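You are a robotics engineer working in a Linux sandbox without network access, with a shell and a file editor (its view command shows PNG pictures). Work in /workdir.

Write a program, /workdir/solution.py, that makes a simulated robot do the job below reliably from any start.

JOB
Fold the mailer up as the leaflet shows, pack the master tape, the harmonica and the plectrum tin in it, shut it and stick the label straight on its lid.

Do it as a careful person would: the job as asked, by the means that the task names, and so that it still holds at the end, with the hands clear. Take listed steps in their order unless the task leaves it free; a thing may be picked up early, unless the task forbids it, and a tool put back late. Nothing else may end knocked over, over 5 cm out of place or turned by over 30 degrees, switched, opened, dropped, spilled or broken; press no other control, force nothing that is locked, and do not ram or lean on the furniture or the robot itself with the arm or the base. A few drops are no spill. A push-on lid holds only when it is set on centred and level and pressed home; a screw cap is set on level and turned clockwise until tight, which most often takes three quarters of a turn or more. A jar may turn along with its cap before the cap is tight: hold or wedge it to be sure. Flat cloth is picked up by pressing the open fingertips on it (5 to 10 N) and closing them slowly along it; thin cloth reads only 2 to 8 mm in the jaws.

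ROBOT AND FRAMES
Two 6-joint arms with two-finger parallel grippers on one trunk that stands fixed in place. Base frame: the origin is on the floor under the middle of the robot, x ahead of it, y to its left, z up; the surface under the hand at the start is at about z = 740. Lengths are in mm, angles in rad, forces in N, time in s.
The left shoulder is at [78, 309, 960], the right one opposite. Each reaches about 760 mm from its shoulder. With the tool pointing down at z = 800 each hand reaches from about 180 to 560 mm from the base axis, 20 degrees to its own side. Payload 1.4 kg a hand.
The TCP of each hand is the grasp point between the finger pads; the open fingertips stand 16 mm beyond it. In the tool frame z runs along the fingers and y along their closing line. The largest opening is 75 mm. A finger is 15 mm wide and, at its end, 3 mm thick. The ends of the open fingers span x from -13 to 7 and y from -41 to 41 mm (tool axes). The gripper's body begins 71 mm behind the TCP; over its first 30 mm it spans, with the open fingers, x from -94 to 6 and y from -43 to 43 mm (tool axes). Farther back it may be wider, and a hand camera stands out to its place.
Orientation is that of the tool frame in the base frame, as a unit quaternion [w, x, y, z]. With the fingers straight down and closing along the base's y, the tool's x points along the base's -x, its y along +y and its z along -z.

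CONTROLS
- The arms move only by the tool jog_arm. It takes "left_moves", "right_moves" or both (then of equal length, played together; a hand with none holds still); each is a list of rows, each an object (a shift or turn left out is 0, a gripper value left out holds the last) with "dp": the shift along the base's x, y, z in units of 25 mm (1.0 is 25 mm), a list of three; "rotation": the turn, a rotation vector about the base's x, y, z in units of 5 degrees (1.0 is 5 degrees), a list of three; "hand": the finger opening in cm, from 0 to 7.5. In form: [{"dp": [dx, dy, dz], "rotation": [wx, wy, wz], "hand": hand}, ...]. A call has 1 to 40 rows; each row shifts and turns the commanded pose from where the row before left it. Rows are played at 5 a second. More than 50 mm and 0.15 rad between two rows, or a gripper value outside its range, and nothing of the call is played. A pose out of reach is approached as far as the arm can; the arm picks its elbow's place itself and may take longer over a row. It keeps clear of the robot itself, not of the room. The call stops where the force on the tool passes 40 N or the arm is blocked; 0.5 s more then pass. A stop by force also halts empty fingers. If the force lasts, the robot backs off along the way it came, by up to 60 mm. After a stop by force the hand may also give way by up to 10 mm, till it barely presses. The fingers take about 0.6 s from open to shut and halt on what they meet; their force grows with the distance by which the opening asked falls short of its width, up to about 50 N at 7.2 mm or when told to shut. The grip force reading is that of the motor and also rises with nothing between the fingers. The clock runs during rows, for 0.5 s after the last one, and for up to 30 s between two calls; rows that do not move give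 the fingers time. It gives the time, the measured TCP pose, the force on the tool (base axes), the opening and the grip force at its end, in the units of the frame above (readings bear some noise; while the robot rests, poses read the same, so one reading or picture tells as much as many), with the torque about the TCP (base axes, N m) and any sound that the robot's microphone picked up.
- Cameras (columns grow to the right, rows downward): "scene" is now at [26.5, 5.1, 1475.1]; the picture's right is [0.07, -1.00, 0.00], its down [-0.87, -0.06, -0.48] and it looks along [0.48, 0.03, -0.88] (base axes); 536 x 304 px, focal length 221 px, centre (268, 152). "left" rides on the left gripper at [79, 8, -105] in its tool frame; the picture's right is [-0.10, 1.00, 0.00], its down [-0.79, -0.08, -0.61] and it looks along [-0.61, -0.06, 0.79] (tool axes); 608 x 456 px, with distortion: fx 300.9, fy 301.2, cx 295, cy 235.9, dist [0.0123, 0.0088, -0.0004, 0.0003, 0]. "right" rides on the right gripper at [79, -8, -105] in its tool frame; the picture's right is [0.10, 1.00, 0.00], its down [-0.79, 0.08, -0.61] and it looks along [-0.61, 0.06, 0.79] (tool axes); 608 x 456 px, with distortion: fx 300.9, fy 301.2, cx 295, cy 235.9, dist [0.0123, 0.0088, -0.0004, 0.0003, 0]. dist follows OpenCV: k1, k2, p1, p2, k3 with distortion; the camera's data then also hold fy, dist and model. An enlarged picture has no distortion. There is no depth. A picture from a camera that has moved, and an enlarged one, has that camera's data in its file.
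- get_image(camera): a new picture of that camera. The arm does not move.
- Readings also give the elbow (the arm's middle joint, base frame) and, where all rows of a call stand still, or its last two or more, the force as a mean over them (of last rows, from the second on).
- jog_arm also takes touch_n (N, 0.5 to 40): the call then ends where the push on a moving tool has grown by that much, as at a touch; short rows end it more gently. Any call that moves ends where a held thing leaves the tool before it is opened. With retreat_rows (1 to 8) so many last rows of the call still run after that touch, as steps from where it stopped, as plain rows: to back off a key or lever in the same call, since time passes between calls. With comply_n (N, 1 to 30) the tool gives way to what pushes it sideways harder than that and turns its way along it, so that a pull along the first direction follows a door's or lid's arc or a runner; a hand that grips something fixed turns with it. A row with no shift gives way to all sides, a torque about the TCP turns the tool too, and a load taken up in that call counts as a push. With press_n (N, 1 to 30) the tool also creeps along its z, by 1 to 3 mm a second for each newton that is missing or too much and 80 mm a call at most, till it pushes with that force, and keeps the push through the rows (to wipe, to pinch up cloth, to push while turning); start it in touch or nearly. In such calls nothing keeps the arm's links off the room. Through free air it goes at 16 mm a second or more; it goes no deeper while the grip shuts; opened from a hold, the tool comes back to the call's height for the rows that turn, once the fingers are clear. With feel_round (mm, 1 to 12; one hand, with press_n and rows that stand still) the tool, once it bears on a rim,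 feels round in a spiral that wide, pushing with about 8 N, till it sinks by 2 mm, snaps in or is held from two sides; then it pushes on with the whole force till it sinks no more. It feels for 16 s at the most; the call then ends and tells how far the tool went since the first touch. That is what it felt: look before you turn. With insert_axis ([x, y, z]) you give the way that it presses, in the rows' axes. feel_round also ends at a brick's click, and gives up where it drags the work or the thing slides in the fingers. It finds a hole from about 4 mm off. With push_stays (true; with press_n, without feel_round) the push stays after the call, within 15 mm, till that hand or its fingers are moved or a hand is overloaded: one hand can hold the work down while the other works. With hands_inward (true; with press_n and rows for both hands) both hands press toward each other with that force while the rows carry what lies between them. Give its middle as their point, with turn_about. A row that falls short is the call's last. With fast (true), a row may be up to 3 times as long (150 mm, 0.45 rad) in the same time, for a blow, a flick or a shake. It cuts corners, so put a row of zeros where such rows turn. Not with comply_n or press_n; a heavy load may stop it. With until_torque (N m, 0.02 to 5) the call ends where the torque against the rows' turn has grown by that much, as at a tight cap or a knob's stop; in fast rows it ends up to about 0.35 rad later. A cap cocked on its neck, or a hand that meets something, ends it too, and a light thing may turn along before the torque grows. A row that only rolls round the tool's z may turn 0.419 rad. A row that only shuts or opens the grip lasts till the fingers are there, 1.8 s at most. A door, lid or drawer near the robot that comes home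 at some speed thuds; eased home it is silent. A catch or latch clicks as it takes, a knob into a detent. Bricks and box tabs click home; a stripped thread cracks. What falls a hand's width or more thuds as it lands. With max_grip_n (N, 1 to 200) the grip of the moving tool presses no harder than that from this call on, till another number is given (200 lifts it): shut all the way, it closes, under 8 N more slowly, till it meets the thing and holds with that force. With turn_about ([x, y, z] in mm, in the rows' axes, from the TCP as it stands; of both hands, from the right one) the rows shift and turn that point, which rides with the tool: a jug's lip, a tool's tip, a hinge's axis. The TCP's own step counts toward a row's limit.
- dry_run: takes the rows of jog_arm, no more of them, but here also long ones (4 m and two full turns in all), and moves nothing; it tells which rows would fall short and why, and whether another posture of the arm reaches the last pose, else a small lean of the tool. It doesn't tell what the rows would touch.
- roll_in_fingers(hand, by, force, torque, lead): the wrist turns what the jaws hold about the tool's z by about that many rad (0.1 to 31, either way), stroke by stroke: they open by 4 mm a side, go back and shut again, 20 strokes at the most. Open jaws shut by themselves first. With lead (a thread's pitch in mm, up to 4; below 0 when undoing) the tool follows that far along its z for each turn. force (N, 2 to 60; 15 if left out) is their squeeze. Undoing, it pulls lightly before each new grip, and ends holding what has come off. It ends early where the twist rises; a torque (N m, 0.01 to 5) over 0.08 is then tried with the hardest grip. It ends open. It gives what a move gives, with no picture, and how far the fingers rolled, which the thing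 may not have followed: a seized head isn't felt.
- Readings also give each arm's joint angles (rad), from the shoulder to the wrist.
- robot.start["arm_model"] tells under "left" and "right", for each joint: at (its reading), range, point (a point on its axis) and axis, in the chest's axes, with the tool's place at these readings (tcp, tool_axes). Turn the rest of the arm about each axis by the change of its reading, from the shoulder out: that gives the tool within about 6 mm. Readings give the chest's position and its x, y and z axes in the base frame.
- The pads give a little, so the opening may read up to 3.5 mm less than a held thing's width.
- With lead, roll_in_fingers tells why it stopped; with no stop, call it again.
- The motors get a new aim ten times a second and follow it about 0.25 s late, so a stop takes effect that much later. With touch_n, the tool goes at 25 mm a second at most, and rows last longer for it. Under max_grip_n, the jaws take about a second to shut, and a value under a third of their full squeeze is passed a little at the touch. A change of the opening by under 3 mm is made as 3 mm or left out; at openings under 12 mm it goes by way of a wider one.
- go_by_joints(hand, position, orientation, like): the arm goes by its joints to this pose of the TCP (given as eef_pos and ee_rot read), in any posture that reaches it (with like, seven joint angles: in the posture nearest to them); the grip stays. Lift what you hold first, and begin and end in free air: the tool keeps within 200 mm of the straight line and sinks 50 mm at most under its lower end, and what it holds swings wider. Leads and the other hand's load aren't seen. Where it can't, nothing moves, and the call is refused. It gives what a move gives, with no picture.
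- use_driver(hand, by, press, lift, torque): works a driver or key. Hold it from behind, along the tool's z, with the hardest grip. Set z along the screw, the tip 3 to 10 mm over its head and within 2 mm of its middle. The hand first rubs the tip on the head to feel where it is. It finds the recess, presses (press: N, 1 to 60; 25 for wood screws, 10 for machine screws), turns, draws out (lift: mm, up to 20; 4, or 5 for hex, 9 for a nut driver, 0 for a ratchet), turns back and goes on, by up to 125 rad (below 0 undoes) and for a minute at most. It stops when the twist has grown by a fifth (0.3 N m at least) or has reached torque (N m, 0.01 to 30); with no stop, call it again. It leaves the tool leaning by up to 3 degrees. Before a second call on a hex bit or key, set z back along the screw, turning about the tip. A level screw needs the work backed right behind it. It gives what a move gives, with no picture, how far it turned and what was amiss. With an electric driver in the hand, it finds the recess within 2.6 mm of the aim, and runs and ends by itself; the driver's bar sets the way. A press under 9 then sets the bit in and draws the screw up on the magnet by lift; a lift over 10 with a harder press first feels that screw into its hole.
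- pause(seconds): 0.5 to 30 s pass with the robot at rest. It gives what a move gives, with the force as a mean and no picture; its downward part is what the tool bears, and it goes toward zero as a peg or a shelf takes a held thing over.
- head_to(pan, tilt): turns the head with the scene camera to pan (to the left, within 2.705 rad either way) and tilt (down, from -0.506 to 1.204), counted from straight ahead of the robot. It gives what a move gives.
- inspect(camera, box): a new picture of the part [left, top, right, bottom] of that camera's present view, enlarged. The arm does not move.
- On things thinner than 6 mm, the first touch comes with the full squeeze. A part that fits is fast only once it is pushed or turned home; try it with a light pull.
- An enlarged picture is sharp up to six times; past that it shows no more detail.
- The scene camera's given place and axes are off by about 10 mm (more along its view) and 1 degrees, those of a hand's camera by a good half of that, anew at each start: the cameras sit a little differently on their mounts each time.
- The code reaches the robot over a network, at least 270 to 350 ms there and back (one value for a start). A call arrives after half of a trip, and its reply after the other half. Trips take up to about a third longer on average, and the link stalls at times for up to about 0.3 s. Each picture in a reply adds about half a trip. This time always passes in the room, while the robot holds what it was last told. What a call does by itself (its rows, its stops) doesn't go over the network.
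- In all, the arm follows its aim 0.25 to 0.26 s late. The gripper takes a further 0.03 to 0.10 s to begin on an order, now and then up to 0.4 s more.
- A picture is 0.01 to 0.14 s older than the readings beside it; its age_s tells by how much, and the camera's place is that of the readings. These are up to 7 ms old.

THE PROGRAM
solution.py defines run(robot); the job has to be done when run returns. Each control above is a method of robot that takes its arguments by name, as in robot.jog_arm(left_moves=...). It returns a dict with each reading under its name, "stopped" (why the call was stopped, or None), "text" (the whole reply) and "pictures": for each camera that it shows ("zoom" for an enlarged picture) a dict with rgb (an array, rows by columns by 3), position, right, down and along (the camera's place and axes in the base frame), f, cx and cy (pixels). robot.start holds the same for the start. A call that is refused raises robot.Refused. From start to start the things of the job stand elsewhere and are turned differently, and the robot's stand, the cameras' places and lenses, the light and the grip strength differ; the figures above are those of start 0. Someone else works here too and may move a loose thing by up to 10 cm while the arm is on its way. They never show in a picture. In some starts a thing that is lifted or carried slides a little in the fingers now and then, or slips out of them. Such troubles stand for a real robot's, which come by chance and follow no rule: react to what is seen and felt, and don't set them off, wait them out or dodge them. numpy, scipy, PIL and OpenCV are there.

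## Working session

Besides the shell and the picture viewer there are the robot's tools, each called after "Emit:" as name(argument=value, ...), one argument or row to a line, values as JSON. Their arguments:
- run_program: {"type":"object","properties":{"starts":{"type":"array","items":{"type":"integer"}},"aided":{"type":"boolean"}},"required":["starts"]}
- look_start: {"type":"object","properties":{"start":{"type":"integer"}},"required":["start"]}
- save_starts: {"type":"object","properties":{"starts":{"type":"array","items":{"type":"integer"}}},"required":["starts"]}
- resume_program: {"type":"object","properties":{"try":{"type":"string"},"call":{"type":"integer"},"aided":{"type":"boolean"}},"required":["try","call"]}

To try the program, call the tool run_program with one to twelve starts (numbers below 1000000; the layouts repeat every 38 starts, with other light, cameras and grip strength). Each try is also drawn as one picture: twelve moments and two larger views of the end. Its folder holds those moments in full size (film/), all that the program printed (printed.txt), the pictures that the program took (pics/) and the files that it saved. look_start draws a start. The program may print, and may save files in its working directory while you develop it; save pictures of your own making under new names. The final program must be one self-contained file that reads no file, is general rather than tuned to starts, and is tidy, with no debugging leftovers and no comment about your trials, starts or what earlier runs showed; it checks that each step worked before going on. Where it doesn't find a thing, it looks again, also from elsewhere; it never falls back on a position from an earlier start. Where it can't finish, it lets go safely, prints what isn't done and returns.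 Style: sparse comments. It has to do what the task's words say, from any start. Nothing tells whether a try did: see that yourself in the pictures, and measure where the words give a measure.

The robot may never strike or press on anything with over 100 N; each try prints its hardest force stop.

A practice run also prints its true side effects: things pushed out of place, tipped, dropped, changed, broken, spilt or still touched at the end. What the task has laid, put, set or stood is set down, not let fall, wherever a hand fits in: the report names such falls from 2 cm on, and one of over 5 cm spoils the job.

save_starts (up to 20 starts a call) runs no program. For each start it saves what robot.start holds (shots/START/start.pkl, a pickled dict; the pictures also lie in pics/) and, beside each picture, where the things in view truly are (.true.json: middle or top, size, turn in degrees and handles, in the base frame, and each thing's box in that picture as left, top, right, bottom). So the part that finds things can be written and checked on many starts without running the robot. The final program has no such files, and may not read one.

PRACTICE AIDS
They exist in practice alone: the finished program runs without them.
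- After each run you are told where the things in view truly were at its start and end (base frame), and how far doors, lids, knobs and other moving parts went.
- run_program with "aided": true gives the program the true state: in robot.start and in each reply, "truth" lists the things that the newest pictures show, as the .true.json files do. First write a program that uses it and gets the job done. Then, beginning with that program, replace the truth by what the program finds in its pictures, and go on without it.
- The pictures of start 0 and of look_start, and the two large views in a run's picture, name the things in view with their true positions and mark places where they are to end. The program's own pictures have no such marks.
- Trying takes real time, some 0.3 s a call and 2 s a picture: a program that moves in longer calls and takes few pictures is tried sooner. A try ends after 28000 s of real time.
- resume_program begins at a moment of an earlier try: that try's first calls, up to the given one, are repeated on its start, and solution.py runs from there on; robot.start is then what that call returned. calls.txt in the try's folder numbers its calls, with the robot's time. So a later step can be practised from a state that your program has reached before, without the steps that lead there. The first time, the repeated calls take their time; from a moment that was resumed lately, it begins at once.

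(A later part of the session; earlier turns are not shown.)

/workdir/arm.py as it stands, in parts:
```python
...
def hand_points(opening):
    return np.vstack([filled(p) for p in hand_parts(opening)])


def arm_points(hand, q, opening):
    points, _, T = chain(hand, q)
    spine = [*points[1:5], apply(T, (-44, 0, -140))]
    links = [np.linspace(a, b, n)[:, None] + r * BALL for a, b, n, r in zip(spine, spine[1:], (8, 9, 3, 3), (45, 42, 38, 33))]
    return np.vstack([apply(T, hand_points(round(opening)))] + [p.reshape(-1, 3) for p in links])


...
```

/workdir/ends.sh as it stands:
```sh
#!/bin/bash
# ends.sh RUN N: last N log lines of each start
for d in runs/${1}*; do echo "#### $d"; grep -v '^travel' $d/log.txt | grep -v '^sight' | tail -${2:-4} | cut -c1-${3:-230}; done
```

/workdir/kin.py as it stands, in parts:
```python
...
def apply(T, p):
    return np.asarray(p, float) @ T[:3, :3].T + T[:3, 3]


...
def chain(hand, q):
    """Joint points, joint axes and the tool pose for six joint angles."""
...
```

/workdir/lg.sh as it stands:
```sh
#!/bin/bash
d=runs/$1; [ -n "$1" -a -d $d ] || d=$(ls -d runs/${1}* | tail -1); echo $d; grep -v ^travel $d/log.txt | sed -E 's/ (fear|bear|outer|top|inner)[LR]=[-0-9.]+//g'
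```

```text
truly, at the start (base frame, mm): mailer middle [366.0, 87.0, 741.0], turned -180.0 degrees; master tape middle [346.0, -312.0, 752.0], turned -99.0 degrees; mailer inside top [366.0, 83.0, 743.0], turned -180.0 degrees; harmonica middle [440.0, -333.0, 753.0], turned -106.0 degrees; plectrum tin middle [525.0, -352.0, 752.0], turned -96.0 degrees; label middle [439.0, 303.0, 815.0], turned -72.0 degrees; mailer tuck flap middle [367.0, -182.0, 741.0], turned to -0.0 degrees (shut 90.0, open 0.0); mailer right outer wall middle [247.0, 87.0, 741.0], turned to -0.0 degrees (shut 90.0, open 0.0); mailer front wall middle [366.0, 179.0, 741.0], turned to 0.0 degrees (shut 90.0, open 0.0); mailer right front ear middle [261.0, 178.0, 741.0], turned to -0.0 degrees (shut 90.0, open 0.0); mailer right wall top middle [209.0, 87.0, 741.0], turned to -0.0 degrees (shut 90.0, open 0.0); mailer right back ear middle [261.0, -4.0, 741.0], turned to 0.0 degrees (shut 90.0, open 0.0); mailer back wall middle [367.0, -5.0, 741.0], turned to -0.0 degrees (shut 90.0, open 0.0); mailer lid middle [367.0, -95.0, 741.0], turned to -0.0 degrees (shut 90.0, open 0.0); mailer right lid wing middle [268.0, -95.0, 741.0], turned to 0.0 degrees (shut 90.0, open 0.0); mailer right inner wall middle [170.0, 87.0, 741.0], turned to -0.0 degrees (shut 90.0, open 0.0)
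truly, at the end (base frame, mm): label middle [439.0, 303.0, 815.0], turned -72.0 degrees; mailer right wall top middle [402.0, -124.0, 813.0], turned to 78.0 degrees (shut 90.0, open 0.0); mailer right front ear middle [371.0, -121.0, 776.0], turned to 89.9 degrees (shut 90.0, open 0.0); mailer right outer wall middle [402.0, -127.0, 777.0], turned to 89.7 degrees (shut 90.0, open 0.0); purple post tray middle [432.0, -331.0, 746.0], turned -102.0 degrees; mailer right inner wall middle [402.0, -120.0, 779.0], turned to 101.3 degrees (shut 90.0, open 0.0); mailer right lid wing middle [405.0, -113.0, 784.0], turned to 98.1 degrees (shut 90.0, open 0.0); mailer lid middle [411.0, -45.0, 810.0], turned to 91.3 degrees (shut 90.0, open 0.0); mailer front wall middle [354.0, -38.0, 777.0], turned to 89.3 degrees (shut 90.0, open 0.0); mailer tuck flap middle [357.0, -39.0, 776.0], turned to 88.3 degrees (shut 90.0, open 0.0); label feeder middle [475.0, 315.0, 777.0], turned -72.0 degrees; mailer back wall middle [466.0, -51.0, 777.0], turned to 91.0 degrees (shut 90.0, open 0.0); mailer left wall top middle [419.0, 35.0, 813.0], turned to 82.8 degrees (shut 90.0, open 0.0); mailer left lid wing middle [420.0, 27.0, 784.0], turned to 90.5 degrees (shut 90.0, open 0.0); mailer left inner wall middle [419.0, 31.0, 778.0], turned to 96.6 degrees (shut 90.0, open 0.0); mailer left outer wall middle [420.0, 39.0, 777.0], turned to 89.7 degrees (shut 90.0, open 0.0)
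truly, parts that move: mailer tuck flap turns from 90 (shut) to 0 (open) degrees: -0 at the start, -1.3 to 114.5 on the way, 88.3 at the end; mailer right outer wall turns from 90 (shut) to 0 (open) degrees: -0 at the start, -0 to 90.6 on the way, 89.7 at the end; mailer front wall turns from 90 (shut) to 0 (open) degrees: 0 at the start, 0 to 139.6 on the way, 89.3 at the end; mailer right front ear turns from 90 (shut) to 0 (open) degrees: -0 at the start, -9.3 to 163.5 on the way, 89.9 at the end; mailer right wall top turns from 90 (shut) to 0 (open) degrees: -0 at the start, -0.1 to 80 on the way, 78 at the end; mailer right back ear turns from 90 (shut) to 0 (open) degrees: 0 at the start, -16.6 to 156.9 on the way, 89.6 at the end; mailer back wall turns from 90 (shut) to 0 (open) degrees: -0 at the start, -0 to 142.6 on the way, 91 at the end; mailer lid turns from 90 (shut) to 0 (open) degrees: -0 at the start, -10.2 to 91.3 on the way, 91.3 at the end

start 12: the program ran to its end; ended at 572 s after 212 calls; force stops 0; side effects: post box right side is still touched; post box right inner is still touched; post box left side is still touched; post box left inner is still touched; post box right roll is still touched; picture: runs/074_start12/film.png
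truly, at the start (base frame, mm): mailer middle [462.0, 104.0, 741.0], turned -113.0 degrees; master tape middle [720.0, -288.0, 752.0], turned 102.0 degrees; mailer inside top [465.0, 103.0, 743.0], turned -113.0 degrees; harmonica middle [625.0, -304.0, 753.0], turned 95.0 degrees; plectrum tin middle [539.0, -318.0, 752.0], turned 105.0 degrees; label middle [593.0, 406.0, 815.0], turned -55.0 degrees; mailer right front ear middle [338.0, 42.0, 741.0], turned to -0.0 degrees (shut 90.0, open 0.0); mailer front wall middle [377.0, 139.0, 741.0], turned to 0.0 degrees (shut 90.0, open 0.0); mailer right outer wall middle [416.0, -6.0, 741.0], turned to -0.0 degrees (shut 90.0, open 0.0); mailer right wall top middle [401.0, -42.0, 741.0], turned to 0.0 degrees (shut 90.0, open 0.0); mailer left front ear middle [418.0, 236.0, 741.0], turned to -0.0 degrees (shut 90.0, open 0.0); mailer right inner wall middle [386.0, -77.0, 741.0], turned to 0.0 degrees (shut 90.0, open 0.0); mailer right back ear middle [505.0, -28.0, 741.0], turned to 0.0 degrees (shut 90.0, open 0.0); mailer left outer wall middle [507.0, 214.0, 741.0], turned to -0.0 degrees (shut 90.0, open 0.0); mailer back wall middle [547.0, 69.0, 741.0], turned to -0.0 degrees (shut 90.0, open 0.0); mailer left wall top middle [522.0, 250.0, 741.0], turned to 0.0 degrees (shut 90.0, open 0.0)
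truly, at the end (base frame, mm): mailer middle [413.0, -18.0, 741.0], turned -98.0 degrees; master tape middle [720.0, -288.0, 752.0], turned 102.0 degrees; mailer inside top [417.0, -19.0, 743.0], turned -98.0 degrees; harmonica middle [625.0, -304.0, 753.0], turned 95.0 degrees; plectrum tin middle [539.0, -318.0, 752.0], turned 105.0 degrees; mailer right outer wall middle [401.0, -101.0, 777.0], turned to 89.7 degrees (shut 90.0, open 0.0); mailer right inner wall middle [401.0, -94.0, 778.0], turned to 97.9 degrees (shut 90.0, open 0.0); mailer left front ear middle [393.0, 66.0, 776.0], turned to 89.4 degrees (shut 90.0, open 0.0); mailer left inner wall middle [422.0, 46.0, 780.0], turned to 67.4 degrees (shut 90.0, open 0.0); mailer right back ear middle [433.0, -102.0, 776.0], turned to 89.5 degrees (shut 90.0, open 0.0); mailer left outer wall middle [425.0, 65.0, 777.0], turned to 89.1 degrees (shut 90.0, open 0.0); mailer left wall top middle [425.0, 62.0, 812.0], turned to 92.0 degrees (shut 90.0, open 0.0); mailer right front ear middle [369.0, -93.0, 776.0], turned to 89.5 degrees (shut 90.0, open 0.0); mailer right wall top middle [401.0, -97.0, 813.0], turned to 82.5 degrees (shut 90.0, open 0.0); mailer left back ear middle [457.0, 56.0, 776.0], turned to 89.4 degrees (shut 90.0, open 0.0); mailer front wall middle [356.0, -10.0, 777.0], turned to 88.5 degrees (shut 90.0, open 0.0)
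truly, parts that move: mailer right front ear turns from 90 (shut) to 0 (open) degrees: -0 at the start, -4.4 to 161.4 on the way, 89.5 at the end; mailer front wall turns from 90 (shut) to 0 (open) degrees: 0 at the start, 0 to 137 on the way, 88.5 at the end; mailer right outer wall turns from 90 (shut) to 0 (open) degrees: -0 at the start, -0.5 to 90.6 on the way, 89.7 at the end; mailer right wall top turns from 90 (shut) to 0 (open) degrees: 0 at the start, 0 to 82.5 on the way, 82.5 at the end; mailer left front ear turns from 90 (shut) to 0 (open) degrees: -0 at the start, -4.4 to 161.6 on the way, 89.4 at the end; mailer right inner wall turns from 90 (shut) to 0 (open) degrees: 0 at the start, 0 to 111.8 on the way, 97.9 at the end; mailer right back ear turns from 90 (shut) to 0 (open) degrees: 0 at the start, -12.3 to 146.6 on the way, 89.5 at the end; mailer left outer wall turns from 90 (shut) to 0 (open) degrees: -0 at the start, -0 to 89.5 on the way, 89.1 at the end

start 14: the program ran to its end; ended at 117 s after 62 calls; force stops 0; side effects: post box left front ear is still touched; post box right side is still touched; picture: runs/074_start14/film.png
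truly, at the start (base frame, mm): mailer middle [368.0, 138.0, 741.0], turned -98.0 degrees; master tape middle [443.0, -218.0, 752.0], turned 114.0 degrees; mailer inside top [372.0, 137.0, 743.0], turned -98.0 degrees; harmonica middle [353.0, -252.0, 753.0], turned 107.0 degrees; plectrum tin middle [272.0, -283.0, 752.0], turned 117.0 degrees; label middle [389.0, 487.0, 815.0], turned -117.0 degrees; mailer front wall middle [277.0, 150.0, 741.0], turned to 0.0 degrees (shut 90.0, open 0.0); mailer right front ear middle [264.0, 46.0, 741.0], turned to -0.0 degrees (shut 90.0, open 0.0); mailer left front ear middle [293.0, 254.0, 741.0], turned to -0.0 degrees (shut 90.0, open 0.0); mailer right outer wall middle [352.0, 20.0, 741.0], turned to -0.0 degrees (shut 90.0, open 0.0); mailer left outer wall middle [384.0, 256.0, 741.0], turned to -0.0 degrees (shut 90.0, open 0.0); mailer back wall middle [460.0, 125.0, 741.0], turned to -0.0 degrees (shut 90.0, open 0.0); mailer right wall top middle [347.0, -19.0, 741.0], turned to 0.0 degrees (shut 90.0, open 0.0); mailer left wall top middle [390.0, 294.0, 741.0], turned to 0.0 degrees (shut 90.0, open 0.0); mailer right back ear middle [444.0, 21.0, 741.0], turned to 0.0 degrees (shut 90.0, open 0.0); mailer left back ear middle [472.0, 229.0, 741.0], turned to 0.0 degrees (shut 90.0, open 0.0)
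truly, at the end (base frame, mm): mailer middle [361.0, 145.0, 741.0], turned -104.0 degrees; master tape middle [443.0, -218.0, 752.0], turned 114.0 degrees; mailer inside top [365.0, 144.0, 743.0], turned -104.0 degrees; harmonica middle [353.0, -252.0, 753.0], turned 107.0 degrees; plectrum tin middle [272.0, -283.0, 752.0], turned 117.0 degrees; label middle [389.0, 487.0, 815.0], turned -117.0 degrees; mailer left front ear middle [299.0, 269.0, 741.0], turned to -0.0 degrees (shut 90.0, open 0.0); mailer right wall top middle [323.0, -8.0, 741.0], turned to 0.4 degrees (shut 90.0, open 0.0); mailer right outer wall middle [333.0, 30.0, 741.0], turned to -0.0 degrees (shut 90.0, open 0.0); mailer right inner wall middle [314.0, -45.0, 742.0], turned to -0.0 degrees (shut 90.0, open 0.0); mailer left outer wall middle [390.0, 261.0, 742.0], turned to 0.0 degrees (shut 90.0, open 0.0); mailer right front ear middle [248.0, 65.0, 742.0], turned to 0.1 degrees (shut 90.0, open 0.0); mailer front wall middle [272.0, 167.0, 741.0], turned to 0.0 degrees (shut 90.0, open 0.0); mailer left wall top middle [400.0, 298.0, 742.0], turned to -0.0 degrees (shut 90.0, open 0.0); mailer right back ear middle [424.0, 21.0, 742.0], turned to 0.0 degrees (shut 90.0, open 0.0); mailer left inner wall middle [409.0, 336.0, 742.0], turned to -0.0 degrees (shut 90.0, open 0.0)
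truly, parts that move: mailer front wall turns from 90 (shut) to 0 (open) degrees: 0 at the start, 0 to 0 on the way, 0 at the end; mailer right front ear turns from 90 (shut) to 0 (open) degrees: -0 at the start, -0 to 0.1 on the way, 0.1 at the end; mailer left front ear turns from 90 (shut) to 0 (open) degrees: -0 at the start, -0 to -0 on the way, -0 at the end; mailer right outer wall turns from 90 (shut) to 0 (open) degrees: -0 at the start, -0 to -0 on the way, -0 at the end; mailer left outer wall turns from 90 (shut) to 0 (open) degrees: -0 at the start, -0 to 0.1 on the way, 0 at the end; mailer back wall turns from 90 (shut) to 0 (open) degrees: -0 at the start, -0 to -0 on the way, -0 at the end; mailer right wall top turns from 90 (shut) to 0 (open) degrees: 0 at the start, 0 to 0.4 on the way, 0.4 at the end; mailer left wall top turns from 90 (shut) to 0 (open) degrees: 0 at the start, 0 to 0 on the way, -0 at the end

start 20: the program ran to its end; ended at 624 s after 240 calls; force stops 0; side effects: none; picture: runs/074_start20/film.png
truly, at the start (base frame, mm): mailer middle [549.0, 92.0, 741.0], turned 124.0 degrees; master tape middle [594.0, -345.0, 752.0], turned 123.0 degrees; mailer inside top [546.0, 89.0, 743.0], turned 124.0 degrees; harmonica middle [511.0, -394.0, 753.0], turned 116.0 degrees; plectrum tin middle [436.0, -438.0, 752.0], turned 126.0 degrees; label middle [537.0, 346.0, 815.0], turned -80.0 degrees; mailer right inner wall middle [439.0, 254.0, 741.0], turned to 0.0 degrees (shut 90.0, open 0.0); purple post tray middle [518.0, -390.0, 746.0], turned 120.0 degrees; mailer right wall top middle [461.0, 223.0, 741.0], turned to 0.0 degrees (shut 90.0, open 0.0); label feeder middle [574.0, 353.0, 777.0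], turned -80.0 degrees; mailer right outer wall middle [483.0, 190.0, 741.0], turned to -0.0 degrees (shut 90.0, open 0.0); mailer right back ear middle [415.0, 128.0, 741.0], turned to 0.0 degrees (shut 90.0, open 0.0); mailer right front ear middle [565.0, 230.0, 741.0], turned to -0.0 degrees (shut 90.0, open 0.0); mailer right lid wing middle [343.0, 72.0, 741.0], turned to 0.0 degrees (shut 90.0, open 0.0)
truly, at the end (base frame, mm): mailer middle [389.0, -29.0, 741.0], turned -93.0 degrees; master tape middle [594.0, -345.0, 752.0], turned 123.0 degrees; mailer inside top [393.0, -29.0, 743.0], turned -93.0 degrees; harmonica middle [511.0, -394.0, 753.0], turned 116.0 degrees; plectrum tin middle [436.0, -438.0, 752.0], turned 126.0 degrees; label middle [537.0, 346.0, 815.0], turned -80.0 degrees; mailer right wall top middle [385.0, -109.0, 813.0], turned to 77.2 degrees (shut 90.0, open 0.0); mailer left wall top middle [393.0, 51.0, 813.0], turned to 82.3 degrees (shut 90.0, open 0.0); mailer right front ear middle [353.0, -108.0, 776.0], turned to 89.5 degrees (shut 90.0, open 0.0); mailer right inner wall middle [385.0, -106.0, 779.0], turned to 102.1 degrees (shut 90.0, open 0.0); mailer right outer wall middle [385.0, -113.0, 777.0], turned to 89.7 degrees (shut 90.0, open 0.0); mailer left front ear middle [361.0, 52.0, 776.0], turned to 89.5 degrees (shut 90.0, open 0.0); mailer left inner wall middle [393.0, 47.0, 778.0], turned to 97.0 degrees (shut 90.0, open 0.0); mailer left outer wall middle [393.0, 54.0, 777.0], turned to 89.6 degrees (shut 90.0, open 0.0); mailer left lid wing middle [453.0, 66.0, 867.0], turned to 0.3 degrees (shut 90.0, open 0.0); mailer right lid wing middle [444.0, -130.0, 867.0], turned to 0.1 degrees (shut 90.0, open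 0.0)
truly, parts that move: mailer right inner wall turns from 90 (shut) to 0 (open) degrees: 0 at the start, -0.1 to 112.5 on the way, 102.1 at the end; mailer right wall top turns from 90 (shut) to 0 (open) degrees: 0 at the start, -0.1 to 79.6 on the way, 77.2 at the end; mailer right outer wall turns from 90 (shut) to 0 (open) degrees: -0 at the start, -0 to 90.5 on the way, 89.7 at the end; mailer right back ear turns from 90 (shut) to 0 (open) degrees: 0 at the start, -12.6 to 147.3 on the way, 89.5 at the end; mailer right front ear turns from 90 (shut) to 0 (open) degrees: -0 at the start, -4.5 to 161.6 on the way, 89.5 at the end; mailer right lid wing turns from 90 (shut) to 0 (open) degrees: 0 at the start, 0 to 0.2 on the way, 0.1 at the end; mailer back wall turns from 90 (shut) to 0 (open) degrees: -0 at the start, -0 to 141.2 on the way, 88.9 at the end; mailer lid turns from 90 (shut) to 0 (open) degrees: -0 at the start, -6.7 to 11.7 on the way, -1 at the end

start 21: the program ran to its end; ended at 117 s after 62 calls; force stops 0; side effects: post box front is still touched; post box right back ear is still touched; picture: runs/074_start21/film.png
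truly, at the start (base frame, mm): mailer middle [402.0, -11.0, 741.0], turned -102.0 degrees; master tape middle [550.0, -368.0, 752.0], turned 83.0 degrees; mailer inside top [406.0, -12.0, 743.0], turned -102.0 degrees; harmonica middle [455.0, -352.0, 753.0], turned 76.0 degrees; plectrum tin middle [369.0, -336.0, 752.0], turned 86.0 degrees; label middle [439.0, 334.0, 815.0], turned -97.0 degrees; label feeder middle [476.0, 329.0, 777.0], turned -97.0 degrees; mailer left inner wall middle [443.0, 181.0, 741.0], turned to 0.0 degrees (shut 90.0, open 0.0); purple post tray middle [463.0, -353.0, 746.0], turned 80.0 degrees; mailer left wall top middle [435.0, 144.0, 741.0], turned to 0.0 degrees (shut 90.0, open 0.0); mailer left front ear middle [335.0, 111.0, 741.0], turned to -0.0 degrees (shut 90.0, open 0.0); mailer left outer wall middle [427.0, 106.0, 741.0], turned to -0.0 degrees (shut 90.0, open 0.0); mailer right inner wall middle [362.0, -203.0, 741.0], turned to 0.0 degrees (shut 90.0, open 0.0); mailer front wall middle [313.0, 8.0, 741.0], turned to 0.0 degrees (shut 90.0, open 0.0); mailer left back ear middle [513.0, 74.0, 741.0], turned to 0.0 degrees (shut 90.0, open 0.0)
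truly, at the end (base frame, mm): mailer middle [401.0, -8.0, 741.0], turned -104.0 degrees; master tape middle [550.0, -368.0, 752.0], turned 83.0 degrees; mailer inside top [405.0, -9.0, 743.0], turned -104.0 degrees; harmonica middle [455.0, -352.0, 753.0], turned 76.0 degrees; plectrum tin middle [369.0, -336.0, 752.0], turned 86.0 degrees; mailer right back ear middle [465.0, -132.0, 741.0], turned to -0.0 degrees (shut 90.0, open 0.0); mailer front wall middle [312.0, 13.0, 741.0], turned to 0.0 degrees (shut 90.0, open 0.0); mailer right outer wall middle [374.0, -124.0, 742.0], turned to 0.0 degrees (shut 90.0, open 0.0); mailer right front ear middle [289.0, -89.0, 742.0], turned to 0.1 degrees (shut 90.0, open 0.0); mailer right wall top middle [364.0, -162.0, 742.0], turned to -0.0 degrees (shut 90.0, open 0.0); mailer back wall middle [491.0, -30.0, 741.0], turned to -0.0 degrees (shut 90.0, open 0.0); mailer right lid wing middle [555.0, -146.0, 742.0], turned to 0.0 degrees (shut 90.0, open 0.0); mailer right inner wall middle [356.0, -199.0, 742.0], turned to -0.0 degrees (shut 90.0, open 0.0); mailer left front ear middle [338.0, 115.0, 742.0], turned to 0.1 degrees (shut 90.0, open 0.0); mailer lid middle [579.0, -51.0, 742.0], turned to 0.0 degrees (shut 90.0, open 0.0); mailer left outer wall middle [429.0, 107.0, 742.0], turned to 0.0 degrees (shut 90.0, open 0.0)
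truly, parts that move: mailer left inner wall turns from 90 (shut) to 0 (open) degrees: 0 at the start, 0 to 0 on the way, 0 at the end; mailer left wall top turns from 90 (shut) to 0 (open) degrees: 0 at the start, 0 to 0 on the way, 0 at the end; mailer left front ear turns from 90 (shut) to 0 (open) degrees: -0 at the start, -0 to 0.1 on the way, 0.1 at the end; mailer left outer wall turns from 90 (shut) to 0 (open) degrees: -0 at the start, -0 to -0 on the way, 0 at the end; mailer right inner wall turns from 90 (shut) to 0 (open) degrees: 0 at the start, 0 to 0 on the way, -0 at the end; mailer front wall turns from 90 (shut) to 0 (open) degrees: 0 at the start, 0 to 0 on the way, 0 at the end; mailer left back ear turns from 90 (shut) to 0 (open) degrees: 0 at the start, 0 to 0 on the way, 0 at the end; mailer right wall top turns from 90 (shut) to 0 (open) degrees: 0 at the start, 0 to 0 on the way, -0 at the end

start 26: the program ran to its end; ended at 119 s after 62 calls; force stops 0; side effects: post box left side is still touched; picture: runs/074_start26/film.png
truly, at the start (base frame, mm): mailer middle [449.0, 102.0, 741.0], turned -87.0 degrees; master tape middle [437.0, -327.0, 752.0], turned -77.0 degrees; mailer inside top [453.0, 102.0, 743.0], turned -87.0 degrees; harmonica middle [531.0, -309.0, 753.0], turned -84.0 degrees; label middle [536.0, 427.0, 815.0], turned -93.0 degrees; mailer right front ear middle [364.0, -8.0, 741.0], turned to -0.0 degrees (shut 90.0, open 0.0); mailer right inner wall middle [460.0, -94.0, 741.0], turned to 0.0 degrees (shut 90.0, open 0.0); mailer right wall top middle [458.0, -55.0, 741.0], turned to 0.0 degrees (shut 90.0, open 0.0); mailer right outer wall middle [456.0, -17.0, 741.0],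 turned to -0.0 degrees (shut 90.0, open 0.0); mailer front wall middle [358.0, 97.0, 741.0], turned to 0.0 degrees (shut 90.0, open 0.0); mailer left inner wall middle [439.0, 298.0, 741.0], turned to 0.0 degrees (shut 90.0, open 0.0); mailer right back ear middle [545.0, 2.0, 741.0], turned to 0.0 degrees (shut 90.0, open 0.0); mailer left wall top middle [441.0, 260.0, 741.0], turned to 0.0 degrees (shut 90.0, open 0.0); purple post tray middle [523.0, -311.0, 746.0], turned -80.0 degrees; mailer left front ear middle [354.0, 202.0, 741.0], turned to -0.0 degrees (shut 90.0, open 0.0); label feeder middle [574.0, 425.0, 777.0], turned -93.0 degrees
truly, at the end (base frame, mm): mailer middle [455.0, 107.0, 741.0], turned -109.0 degrees; master tape middle [437.0, -327.0, 752.0], turned -77.0 degrees; mailer inside top [459.0, 105.0, 743.0], turned -109.0 degrees; harmonica middle [531.0, -309.0, 753.0], turned -84.0 degrees; plectrum tin middle [617.0, -293.0, 752.0], turned -74.0 degrees; label middle [536.0, 427.0, 815.0], turned -93.0 degrees; mailer left wall top middle [506.0, 256.0, 741.0], turned to 0.5 degrees (shut 90.0, open 0.0); mailer left outer wall middle [494.0, 219.0, 741.0], turned to -0.0 degrees (shut 90.0, open 0.0); mailer left inner wall middle [518.0, 292.0, 742.0], turned to -0.0 degrees (shut 90.0, open 0.0); mailer right inner wall middle [392.0, -79.0, 742.0], turned to 0.2 degrees (shut 90.0, open 0.0); mailer left front ear middle [403.0, 235.0, 742.0], turned to 0.1 degrees (shut 90.0, open 0.0); mailer right wall top middle [404.0, -43.0, 742.0], turned to -0.2 degrees (shut 90.0, open 0.0); mailer right front ear middle [335.0, 36.0, 742.0], turned to 0.0 degrees (shut 90.0, open 0.0); mailer left back ear middle [575.0, 177.0, 742.0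], turned to 0.1 degrees (shut 90.0, open 0.0); mailer right outer wall middle [417.0, -6.0, 742.0], turned to 0.0 degrees (shut 90.0, open 0.0); mailer front wall middle [368.0, 136.0, 742.0], turned to 0.2 degrees (shut 90.0, open 0.0)
truly, parts that move: mailer right front ear turns from 90 (shut) to 0 (open) degrees: -0 at the start, -0 to -0 on the way, 0 at the end; mailer right inner wall turns from 90 (shut) to 0 (open) degrees: 0 at the start, 0 to 0.2 on the way, 0.2 at the end; mailer right wall top turns from 90 (shut) to 0 (open) degrees: 0 at the start, -0.2 to 0 on the way, -0.2 at the end; mailer right outer wall turns from 90 (shut) to 0 (open) degrees: -0 at the start, -0 to -0 on the way, 0 at the end; mailer front wall turns from 90 (shut) to 0 (open) degrees: 0 at the start, 0 to 0.2 on the way, 0.2 at the end; mailer left inner wall turns from 90 (shut) to 0 (open) degrees: 0 at the start, 0 to 0 on the way, -0 at the end; mailer right back ear turns from 90 (shut) to 0 (open) degrees: 0 at the start, 0 to 0 on the way, -0 at the end; mailer left wall top turns from 90 (shut) to 0 (open) degrees: 0 at the start, 0 to 0.5 on the way, 0.5 at the end
```

```bash
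cd /workdir; ./ends.sh 074 4 260 | sed -E 's/ (fear|bear|outer|top|inner)[LR]=[-0-9.]+//g'
```

```text
#### runs/074_start0
   truth [364.0, 93.0, 742.0] -156.0 tuck=0.3
  TEXT 75 right hand out of reach, approached as far as the arm can: row 12 (row 12: the arm would meet the robot's body; short by 7.0 mm and 0.017 rad)
FAILED a hand could not get to its aim ['back_wall:48', 'bring:167', 'slide_blank:151', 'slide:144', 'drag:185', 'move:55', 'play:33', 'play:92']
bearR=0.2 tuck=0.3
#### runs/074_start1
latch 0 9.6 2
  TEXT 227 right hand out of reach, approached as far as the arm can: row 5 (row 5: the arm would meet the other arm; short by 20.0 mm and 0.017 rad)
FAILED a hand could not get to its aim ['left_wall:97', 'leave_wall:13', 'move:55', 'play:33', 'play:92']
fearL=89.5
#### runs/074_start11
find label [423.9 310.3 815. ] 107.73 0.99 1.0 [[439.0, 303.0, 815.0], -72.0]
label plan [0. 1. 0.] -1.0 (25, 25) 13.83
FAILED the left arm found no free way ['stick_label:149', 'take_label:23', 'go:28', 'travel:135']
front=89.3 lid=91.3 wingR=98.1 tuck=88.3
#### runs/074_start12
squeezed 20.2
  TEXT 211 left hand out of reach, approached as far as the arm can: row 1 (row 1: the arm can't take that pose from this posture; short by 0.0 mm and 0.052 rad)
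FAILED a hand could not get to its aim ['left_wall:95', 'left_work:88', 'latch_side_wall:181', 'grip:148', 'play:33', 'play:92']
bearL=89.4
#### runs/074_start14
   truth [368.0, 138.0, 741.0] -98.0 
  TEXT 61 right hand out of reach, approached as far as the arm can: row 5 (row 5: the arm would meet the robot's body; short by 8.0 mm and 0.035 rad)
FAILED a hand could not get to its aim ['back_wall:48', 'bring:167', 'slide_blank:151', 'slide:144', 'drag:185', 'move:55', 'play:33', 'play:92']
topR=0.4
#### runs/074_start20
latch 0 9.4 2
  TEXT 239 right hand out of reach, approached as far as the arm can: row 6 (row 6: the arm would meet the other arm; short by 15.0 mm and 0.035 rad)
FAILED a hand could not get to its aim ['left_wall:97', 'leave_wall:13', 'move:55', 'play:33', 'play:92']
fearL=89.5 wingL=0.3
#### runs/074_start21
   truth [402.0, -11.0, 741.0] -102.0 
  TEXT 61 left hand out of reach, approached as far as the arm can: row 3 (row 3: the arm would meet the robot's body; short by 12.0 mm and 0.035 rad)
FAILED a hand could not get to its aim ['back_wall:48', 'bring:167', 'slide_blank:151', 'slide:144', 'drag:185', 'move:55', 'play:33', 'play:92']

#### runs/074_start26
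   truth [449.0, 102.0, 741.0] -87.0 
  TEXT 61 right hand out of reach, approached as far as the arm can: row 16 (row 16: the arm would meet the robot's body; short by 7.0 mm and 0.035 rad)
FAILED a hand could not get to its aim ['back_wall:48', 'bring:167', 'slide_blank:151', 'slide:144', 'drag:185', 'move:55', 'play:33', 'play:92']
front=0.2
#### runs/074_start3
   truth [357.0, 145.0, 741.0] -119.0 
  TEXT 61 left hand out of reach, approached as far as the arm can: row 2 (row 2: the arm would meet the robot's body; short by 7.0 mm and 0.0 rad)
FAILED a hand could not get to its aim ['back_wall:48', 'bring:167', 'slide_blank:151', 'slide:144', 'drag:183', 'move:55', 'play:33', 'play:92']

#### runs/074_start5
held label [-11.4  -2.2  -1.3] -0.47 0.97 [396.  -68.3 863. ] -98.86 {'name': 'label', 'centre': [397.0, -50.0, 862.0], 'size': [64.0, 90.0, 0.0], 'yaw': -98.0, 'tilt': 32, 'foot_top_z': [839.0, 886.0], 'n': 414}
held label [ 1.1 -0.4 -1.5] 0.55 1.0 [399.4 -79.2 863.1] -97.32 {'name': 'label', 'centre': [401.0, -61.0, 862.0], 'size': [64.0, 90.0, 0.0], 'yaw': -97.0, 'tilt': 32, 'foot_top_z': [838.0, 885.0], 'n': 416}
label [19.9  1.  72. ] 179.88 0.73 1.0
CHECKPOINT stick_label call 442 t 1107.7
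#### runs/074_start8
latch 0 9.6 2
  TEXT 263 right hand out of reach, approached as far as the arm can: row 6 (row 6: the arm would meet the other arm; short by 15.0 mm and 0.035 rad)
FAILED a hand could not get to its aim ['left_wall:97', 'leave_wall:13', 'move:55', 'play:33', 'play:92']
fearL=89.5 wingR=0.2
#### runs/074_start9
   truth [386.0, 60.0, 741.0] -91.0 
  TEXT 61 right hand out of reach, approached as far as the arm can: row 10 (row 10: the arm would meet the robot's body; short by 6.0 mm and 0.035 rad)
FAILED a hand could not get to its aim ['back_wall:48', 'bring:167', 'slide_blank:151', 'slide:144', 'drag:185', 'move:55', 'play:33', 'play:92']
```

```bash
cd /workdir; python3 - <<'E'
import pickle
from dev2 import *
for s,n in ((0,75),(14,61),(21,61),(26,61),(3,61),(9,61),(1,227),(12,211)):
    rec=pickle.load(open(f'runs/074_start{s}/rec.pkl','rb'))
    i=[k for k,r in enumerate(rec) if r['n']==n][0]
    print(s,'dt',round(rec[i]['t']-rec[i-1]['t'],1),rec[i]['reply']['stopped'],[l for l in rec[i]['reply']['text'].split('\n') if 'reach' in l])
    for r in rec[i-1:i+1]:
        print('   ',*[f"| tip{apply(x['at'],TIP).round()} cmd{x['cmd'][:3,3].round()} minx {apply(x['cmd'],hand_points(0))[apply(x['cmd'],hand_points(0))[:,2]<865][:,0].min(initial=999):.0f} q{np.degrees(x['q']).round()}" for x in r['arms']])
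E
grep spots runs/074_start{0,14,21,26,3,9}/log.txt
```

```text
0 dt 3.5 None ["right hand out of reach, approached as far as the arm can: row 12 (row 12: the arm would meet the robot's body; short by 7.0 mm and 0.017 rad)"]
    | tip[307. 150. 740.] cmd[287. 180. 733.] minx 184 q[  4.  32. 138.   3.  47.   8.] | tip[ 372. -118.  741.] cmd[ 339. -147.  720.] minx 220 q[ 10.  36. 132. -10.  53.  38.]
    | tip[322. 196. 740.] cmd[341. 250. 729.] minx 217 q[ -6.  34. 134.  12.  48.  -0.] | tip[306. -86. 740.] cmd[294. -90. 757.] minx 195 q[ 19.  34. 135.  -6.  50.  27.]
14 dt 1.9 None ["right hand out of reach, approached as far as the arm can: row 5 (row 5: the arm would meet the robot's body; short by 8.0 mm and 0.035 rad)"]
    | tip[292. 238. 741.] cmd[299. 263. 729.] minx 191 q[-12.  34. 133.  20.  50. -16.] | tip[344.   3. 740.] cmd[316. -41. 715.] minx 198 q[ 30.  38. 131. -24.  64.  61.]
    | tip[297. 256. 740.] cmd[362. 323. 737.] minx 225 q[-15.  35. 130.  23.  51. -19.] | tip[318.  15. 741.] cmd[314.   3. 760.] minx 197 q[ 33.  38. 131. -22.  61.  57.]
21 dt 1.5 None ["left hand out of reach, approached as far as the arm can: row 3 (row 3: the arm would meet the robot's body; short by 12.0 mm and 0.035 rad)"]
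    | tip[315. -32. 740.] cmd[284.  19. 718.] minx 167 q[ 37.  37. 134. -28.  64.  59.] | tip[ 473. -117.  740.] cmd[ 412. -141.  711.] minx 283 q[ 14.  39. 131. -31.  74.  72.]
    | tip[314. -25. 740.] cmd[300. -14. 764.] minx 181 q[ 36.  36. 134. -27.  62.  58.] | tip[ 466. -115.  741.] cmd[314. -80. 728.] minx 198 q[ 14.  38. 132. -31.  73.  71.]
26 dt 4.2 None ["right hand out of reach, approached as far as the arm can: row 16 (row 16: the arm would meet the robot's body; short by 7.0 mm and 0.035 rad)"]
    | tip[442. 245. 741.] cmd[402. 254. 710.] minx 273 q[ -8.  38. 129. -15.  60.  45.] | tip[457. -80. 738.] cmd[ 403. -120.  714.] minx 276 q[ 16.  39. 130. -29.  73.  73.]
    | tip[505. 249. 742.] cmd[474. 237. 718.] minx 344 q[ -4.  41. 126. -25.  73.  65.] | tip[317. -44. 738.] cmd[308. -58. 758.] minx 196 q[ 24.  34. 135. -14.  56.  41.]
3 dt 3.7 None ["left hand out of reach, approached as far as the arm can: row 2 (row 2: the arm would meet the robot's body; short by 7.0 mm and 0.0 rad)"]
    | tip[271. 142. 811.] cmd[258. 162. 818.] minx 252 q[  6.  13. 142.  20.  51.   9.] | tip[568. -25. 811.] cmd[559.  -3. 830.] minx 478 q[25. 44. 94. -1. 86. 87.]
    | tip[276. 140. 776.] cmd[264. 165. 784.] minx 164 q[  6.  21. 143.   9.  51.   9.] | tip[566. -26. 765.] cmd[553. -17. 761.] minx 414 q[25. 50. 95. -8. 86. 87.]
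9 dt 2.9 None ["right hand out of reach, approached as far as the arm can: row 10 (row 10: the arm would meet the robot's body; short by 6.0 mm and 0.035 rad)"]
    | tip[311. 150. 740.] cmd[287. 173. 732.] minx 183 q[  7.  32. 138.   1.  48.   7.] | tip[ 396. -128.  740.] cmd[ 341. -160.  723.] minx 212 q[  8.  34. 137. -20.  57.  41.]
    | tip[337. 185. 740.] cmd[350. 228. 728.] minx 221 q[ -1.  33. 135.   4.  49.   7.] | tip[ 317. -113.  741.] cmd[ 297. -125.  756.] minx 194 q[ 13.  33. 137.  -4.  50.  20.]
1 dt 1.9 None ['right hand out of reach, approached as far as the arm can: row 5 (row 5: the arm would meet the other arm; short by 20.0 mm and 0.017 rad)']
    | tip[358.  30. 849.] cmd[352.  33. 868.] minx 350 q[ 51.  16. 119.  14. 119.  35.] | tip[ 393. -135.  759.] cmd[ 385. -136.  782.] minx 221 q[ 35.  23. 136. -12. 118.  33.]
    | tip[358.  30. 849.] cmd[352.  33. 868.] minx 350 q[ 51.  16. 119.  14. 119.  35.] | tip[ 351. -134.  823.] cmd[ 347. -137.  841.] minx 199 q[ 40.   6. 138.   7. 120.  38.]
12 dt 1.7 None ["left hand out of reach, approached as far as the arm can: row 1 (row 1: the arm can't take that pose from this posture; short by 0.0 mm and 0.052 rad)"]
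    | tip[415.  60. 771.] cmd[399.  55. 781.] minx 250 q[ 37.  31. 112.  11.  99.  29.] | tip[428. -98. 755.] cmd[ 371. -128.  723.] minx 218 q[ 36.  32. 125.  -6. 117.  38.]
    | tip[414.  58. 772.] cmd[402.  48. 795.] minx 260 q[ 37.  31. 112.  11.  99.  29.] | tip[428. -98. 755.] cmd[ 371. -128.  723.] minx 218 q[ 36.  32. 125.  -6. 117.  38.]
runs/074_start0/log.txt:spots 6 8 [ 35 -85   2] [ 80 185   2] 21.69 10.55 192.71
runs/074_start0/log.txt:spots 4 4 [ 35 -85   2] [ 80 185   2] 20.42 20.41 265.87
runs/074_start14/log.txt:spots 3 12 [-85 -85   2] [135   0   2] 20.67 14.37 228.66
runs/074_start21/log.txt:spots 6 9 [ 35 -85   2] [85 85  2] 17.5 14.29 83.72
runs/074_start26/log.txt:spots 5 12 [-135    0    2] [190   0   2] 15.21 13.75 263.01
runs/074_start3/log.txt:spots 6 8 [ 35 -85   2] [ 30 255   2] 5.63 6.07 168.3
runs/074_start9/log.txt:spots 3 12 [-85 -85   2] [190   0   2] 20.38 21.26 275.19
```

```bash
cd /workdir; cat check.py | head -63; python3 - <<'E'
import pickle
from dev2 import *
rec=pickle.load(open(f'runs/074_start3/rec.pkl','rb'))
r=[r for r in rec if r['n']==61][0]; x=r['arms'][0]
P=arm_points('left',x['q'],0); d=(P[:,::2]-(150,855)).max(1); i=d.argmin(); print(d[i],P[i],i,len(hand_points(0)),len(P), apply(inv(chain('left',x['q'])[2]),P[i]))
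print(chain('left',x['q'])[0].round())
print(chain('left',x['q'])[2].round(2))
E
```

```text
"""Offline clearance checks for motion design."""
from dev2 import *
from scipy.spatial import cKDTree, ConvexHull
from functools import lru_cache
def surface(p,step=5):
    h=ConvexHull(p); out=[]
    for t in h.simplices:
        a,b,c=p[t]; n=int(max(np.linalg.norm(a-b),np.linalg.norm(a-c),np.linalg.norm(b-c))/step)+1
        out+=[a+(b-a)*i/n+(c-a)*j/n for i in range(n+1) for j in range(n+1-i)]
    out=np.array(out); _,i=np.unique(np.round(out/(step*.6)),axis=0,return_index=True)
    return np.vstack([out[i],p])
@lru_cache(None)
def hand_cloud(o): return np.vstack([surface(p) for p in hand_parts(o)])
def capsule(a,b,r):
    n=int(np.linalg.norm(b-a)/10)+2
    return np.c_[np.linspace(a,b,n),[r]*n]
def arm_balls(hand,T,opening):
    q,m=ik(hand,T); P,_,_=chain(hand,q); c=apply(T,hand_cloud(int(opening)))
    wrist=apply(T,(-44,0,-140))
    return np.vstack([np.c_[c,np.zeros(len(c))],capsule(P[1],P[2],45),capsule(P[2],P[3],42),capsule(P[3],P[4],38),capsule(P[4],wrist,33)]),m,len(c)
def ball_gap(A,B):
    best=1e9
    for r in np.unique(B[:,3]):
        d,_=cKDTree(B[B[:,3]==r,:3]).query(A[:,:3]); best=min(best,(d-r-A[:,3]).min())
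    return best
SD={}
for n,(_,_,_,o) in PANELS.items():
    im=np.zeros((1200,1200),np.uint8); cv2.fillPoly(im,[np.round((np.array(o)+600)).astype(np.int32)],1)
    SD[n]=cv2.distanceTransform(1-im,cv2.DIST_L2,5)
def panel_gaps(balls,box,angles):
    out={}
    for n,P in panel_poses(angles).items():
        p=apply(inv(box@P),balls[:,:3]); i=np.clip(np.round(p[:,:2]+600).astype(int),0,1199)
        out[n]=(np.hypot(SD[n][i[:,1],i[:,0]],p[:,2])-1.5-balls[:,3]).min()
    return out
def report(box,angles,poses,tag='',tipzone=22,near=15):
    """poses: {hand:(T,opening)}"""
    s=tag; B={}
    for h,(T,o) in poses.items():
        b,m,n=arm_balls(h,T,o); B[h]=b
        far=np.r_[apply(inv(T),b[:n,:3])[:,2]<16-tipzone,np.ones(len(b)-n,bool)]
        g=panel_gaps(b[far],box,angles)
        q=ik(h,T)[0]; j=np.argmin(np.minimum(q-Q_LOW,Q_HIGH-q))
        body=b[apply(inv(T),b[:,:3])[:,2]<-45]
        s+=f' | {h[0]} m{np.degrees(m):.0f}(j{j}) tab{(body[:,2]-body[:,3]).min()-740:.0f} '+' '.join(f'{k}:{v:.0f}' for k,v in g.items() if v<near and (angles.get(k,0) or k[1:4]=='ear' or k[:3] in('lid','win','tuc','inn')))
    if len(B)==2: s+=f' | hands {ball_gap(B["left"],B["right"]):.0f}'
    return s
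def render(box,angles,poses,k=1.):
    ims=[]
    for V in (np.array([[1,0,0],[0,-1,0],[0,0,1.]]),np.array([[1,0,0],[0,0,-1],[0,-1,0.]]),np.array([[0,1,0],[0,0,-1],[1,0,0.]])):
        im=np.full((420,520,3),255,np.uint8); items=[]
        c=np.array([260,250 if V[2,2] else 380])
        for n,P in panel_poses(angles).items():
            items.append((apply(P,[(x,y,0) for x,y in PANELS[n][3]])@V.T,(150,150,0),False))
        for h,(T,o) in poses.items():
            for p in hand_parts(o): items.append((apply(inv(box)@T,p)@V.T,(0,0,200) if h=='right' else (200,0,0),True))
            P=apply(inv(box),chain(h,ik(h,T)[0])[0])@V.T
            cv2.polylines(im,[(P[:,:2]*k+c).astype(np.int32)],False,(170,170,170),3)
        for p,col,hull in items:
            uv=(p[:,:2]*k+c).astype(np.int32)
            cv2.polylines(im,[cv2.convexHull(uv) if hull else uv],True,col,1,cv2.LINE_AA)
        ims.append(im)
    return np.hstack(ims)
14.49867570836824 [164.5 256.7 860. ] 626 628 950 [  98.   22. -118.]
[[  60.  300.  960.]
 [  80.  298.  960.]
 [ 175.  287. 1206.]
 [ 297.  273.  986.]
 [ 306.  272.  913.]
 [ 306.  250.  886.]]
[[ -1.   -0.    0.  264.3]
 [ -0.    0.8  -0.6 165.4]
 [ -0.   -0.6  -0.8 784.4]
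 [  0.    0.    0.    1. ]]
```

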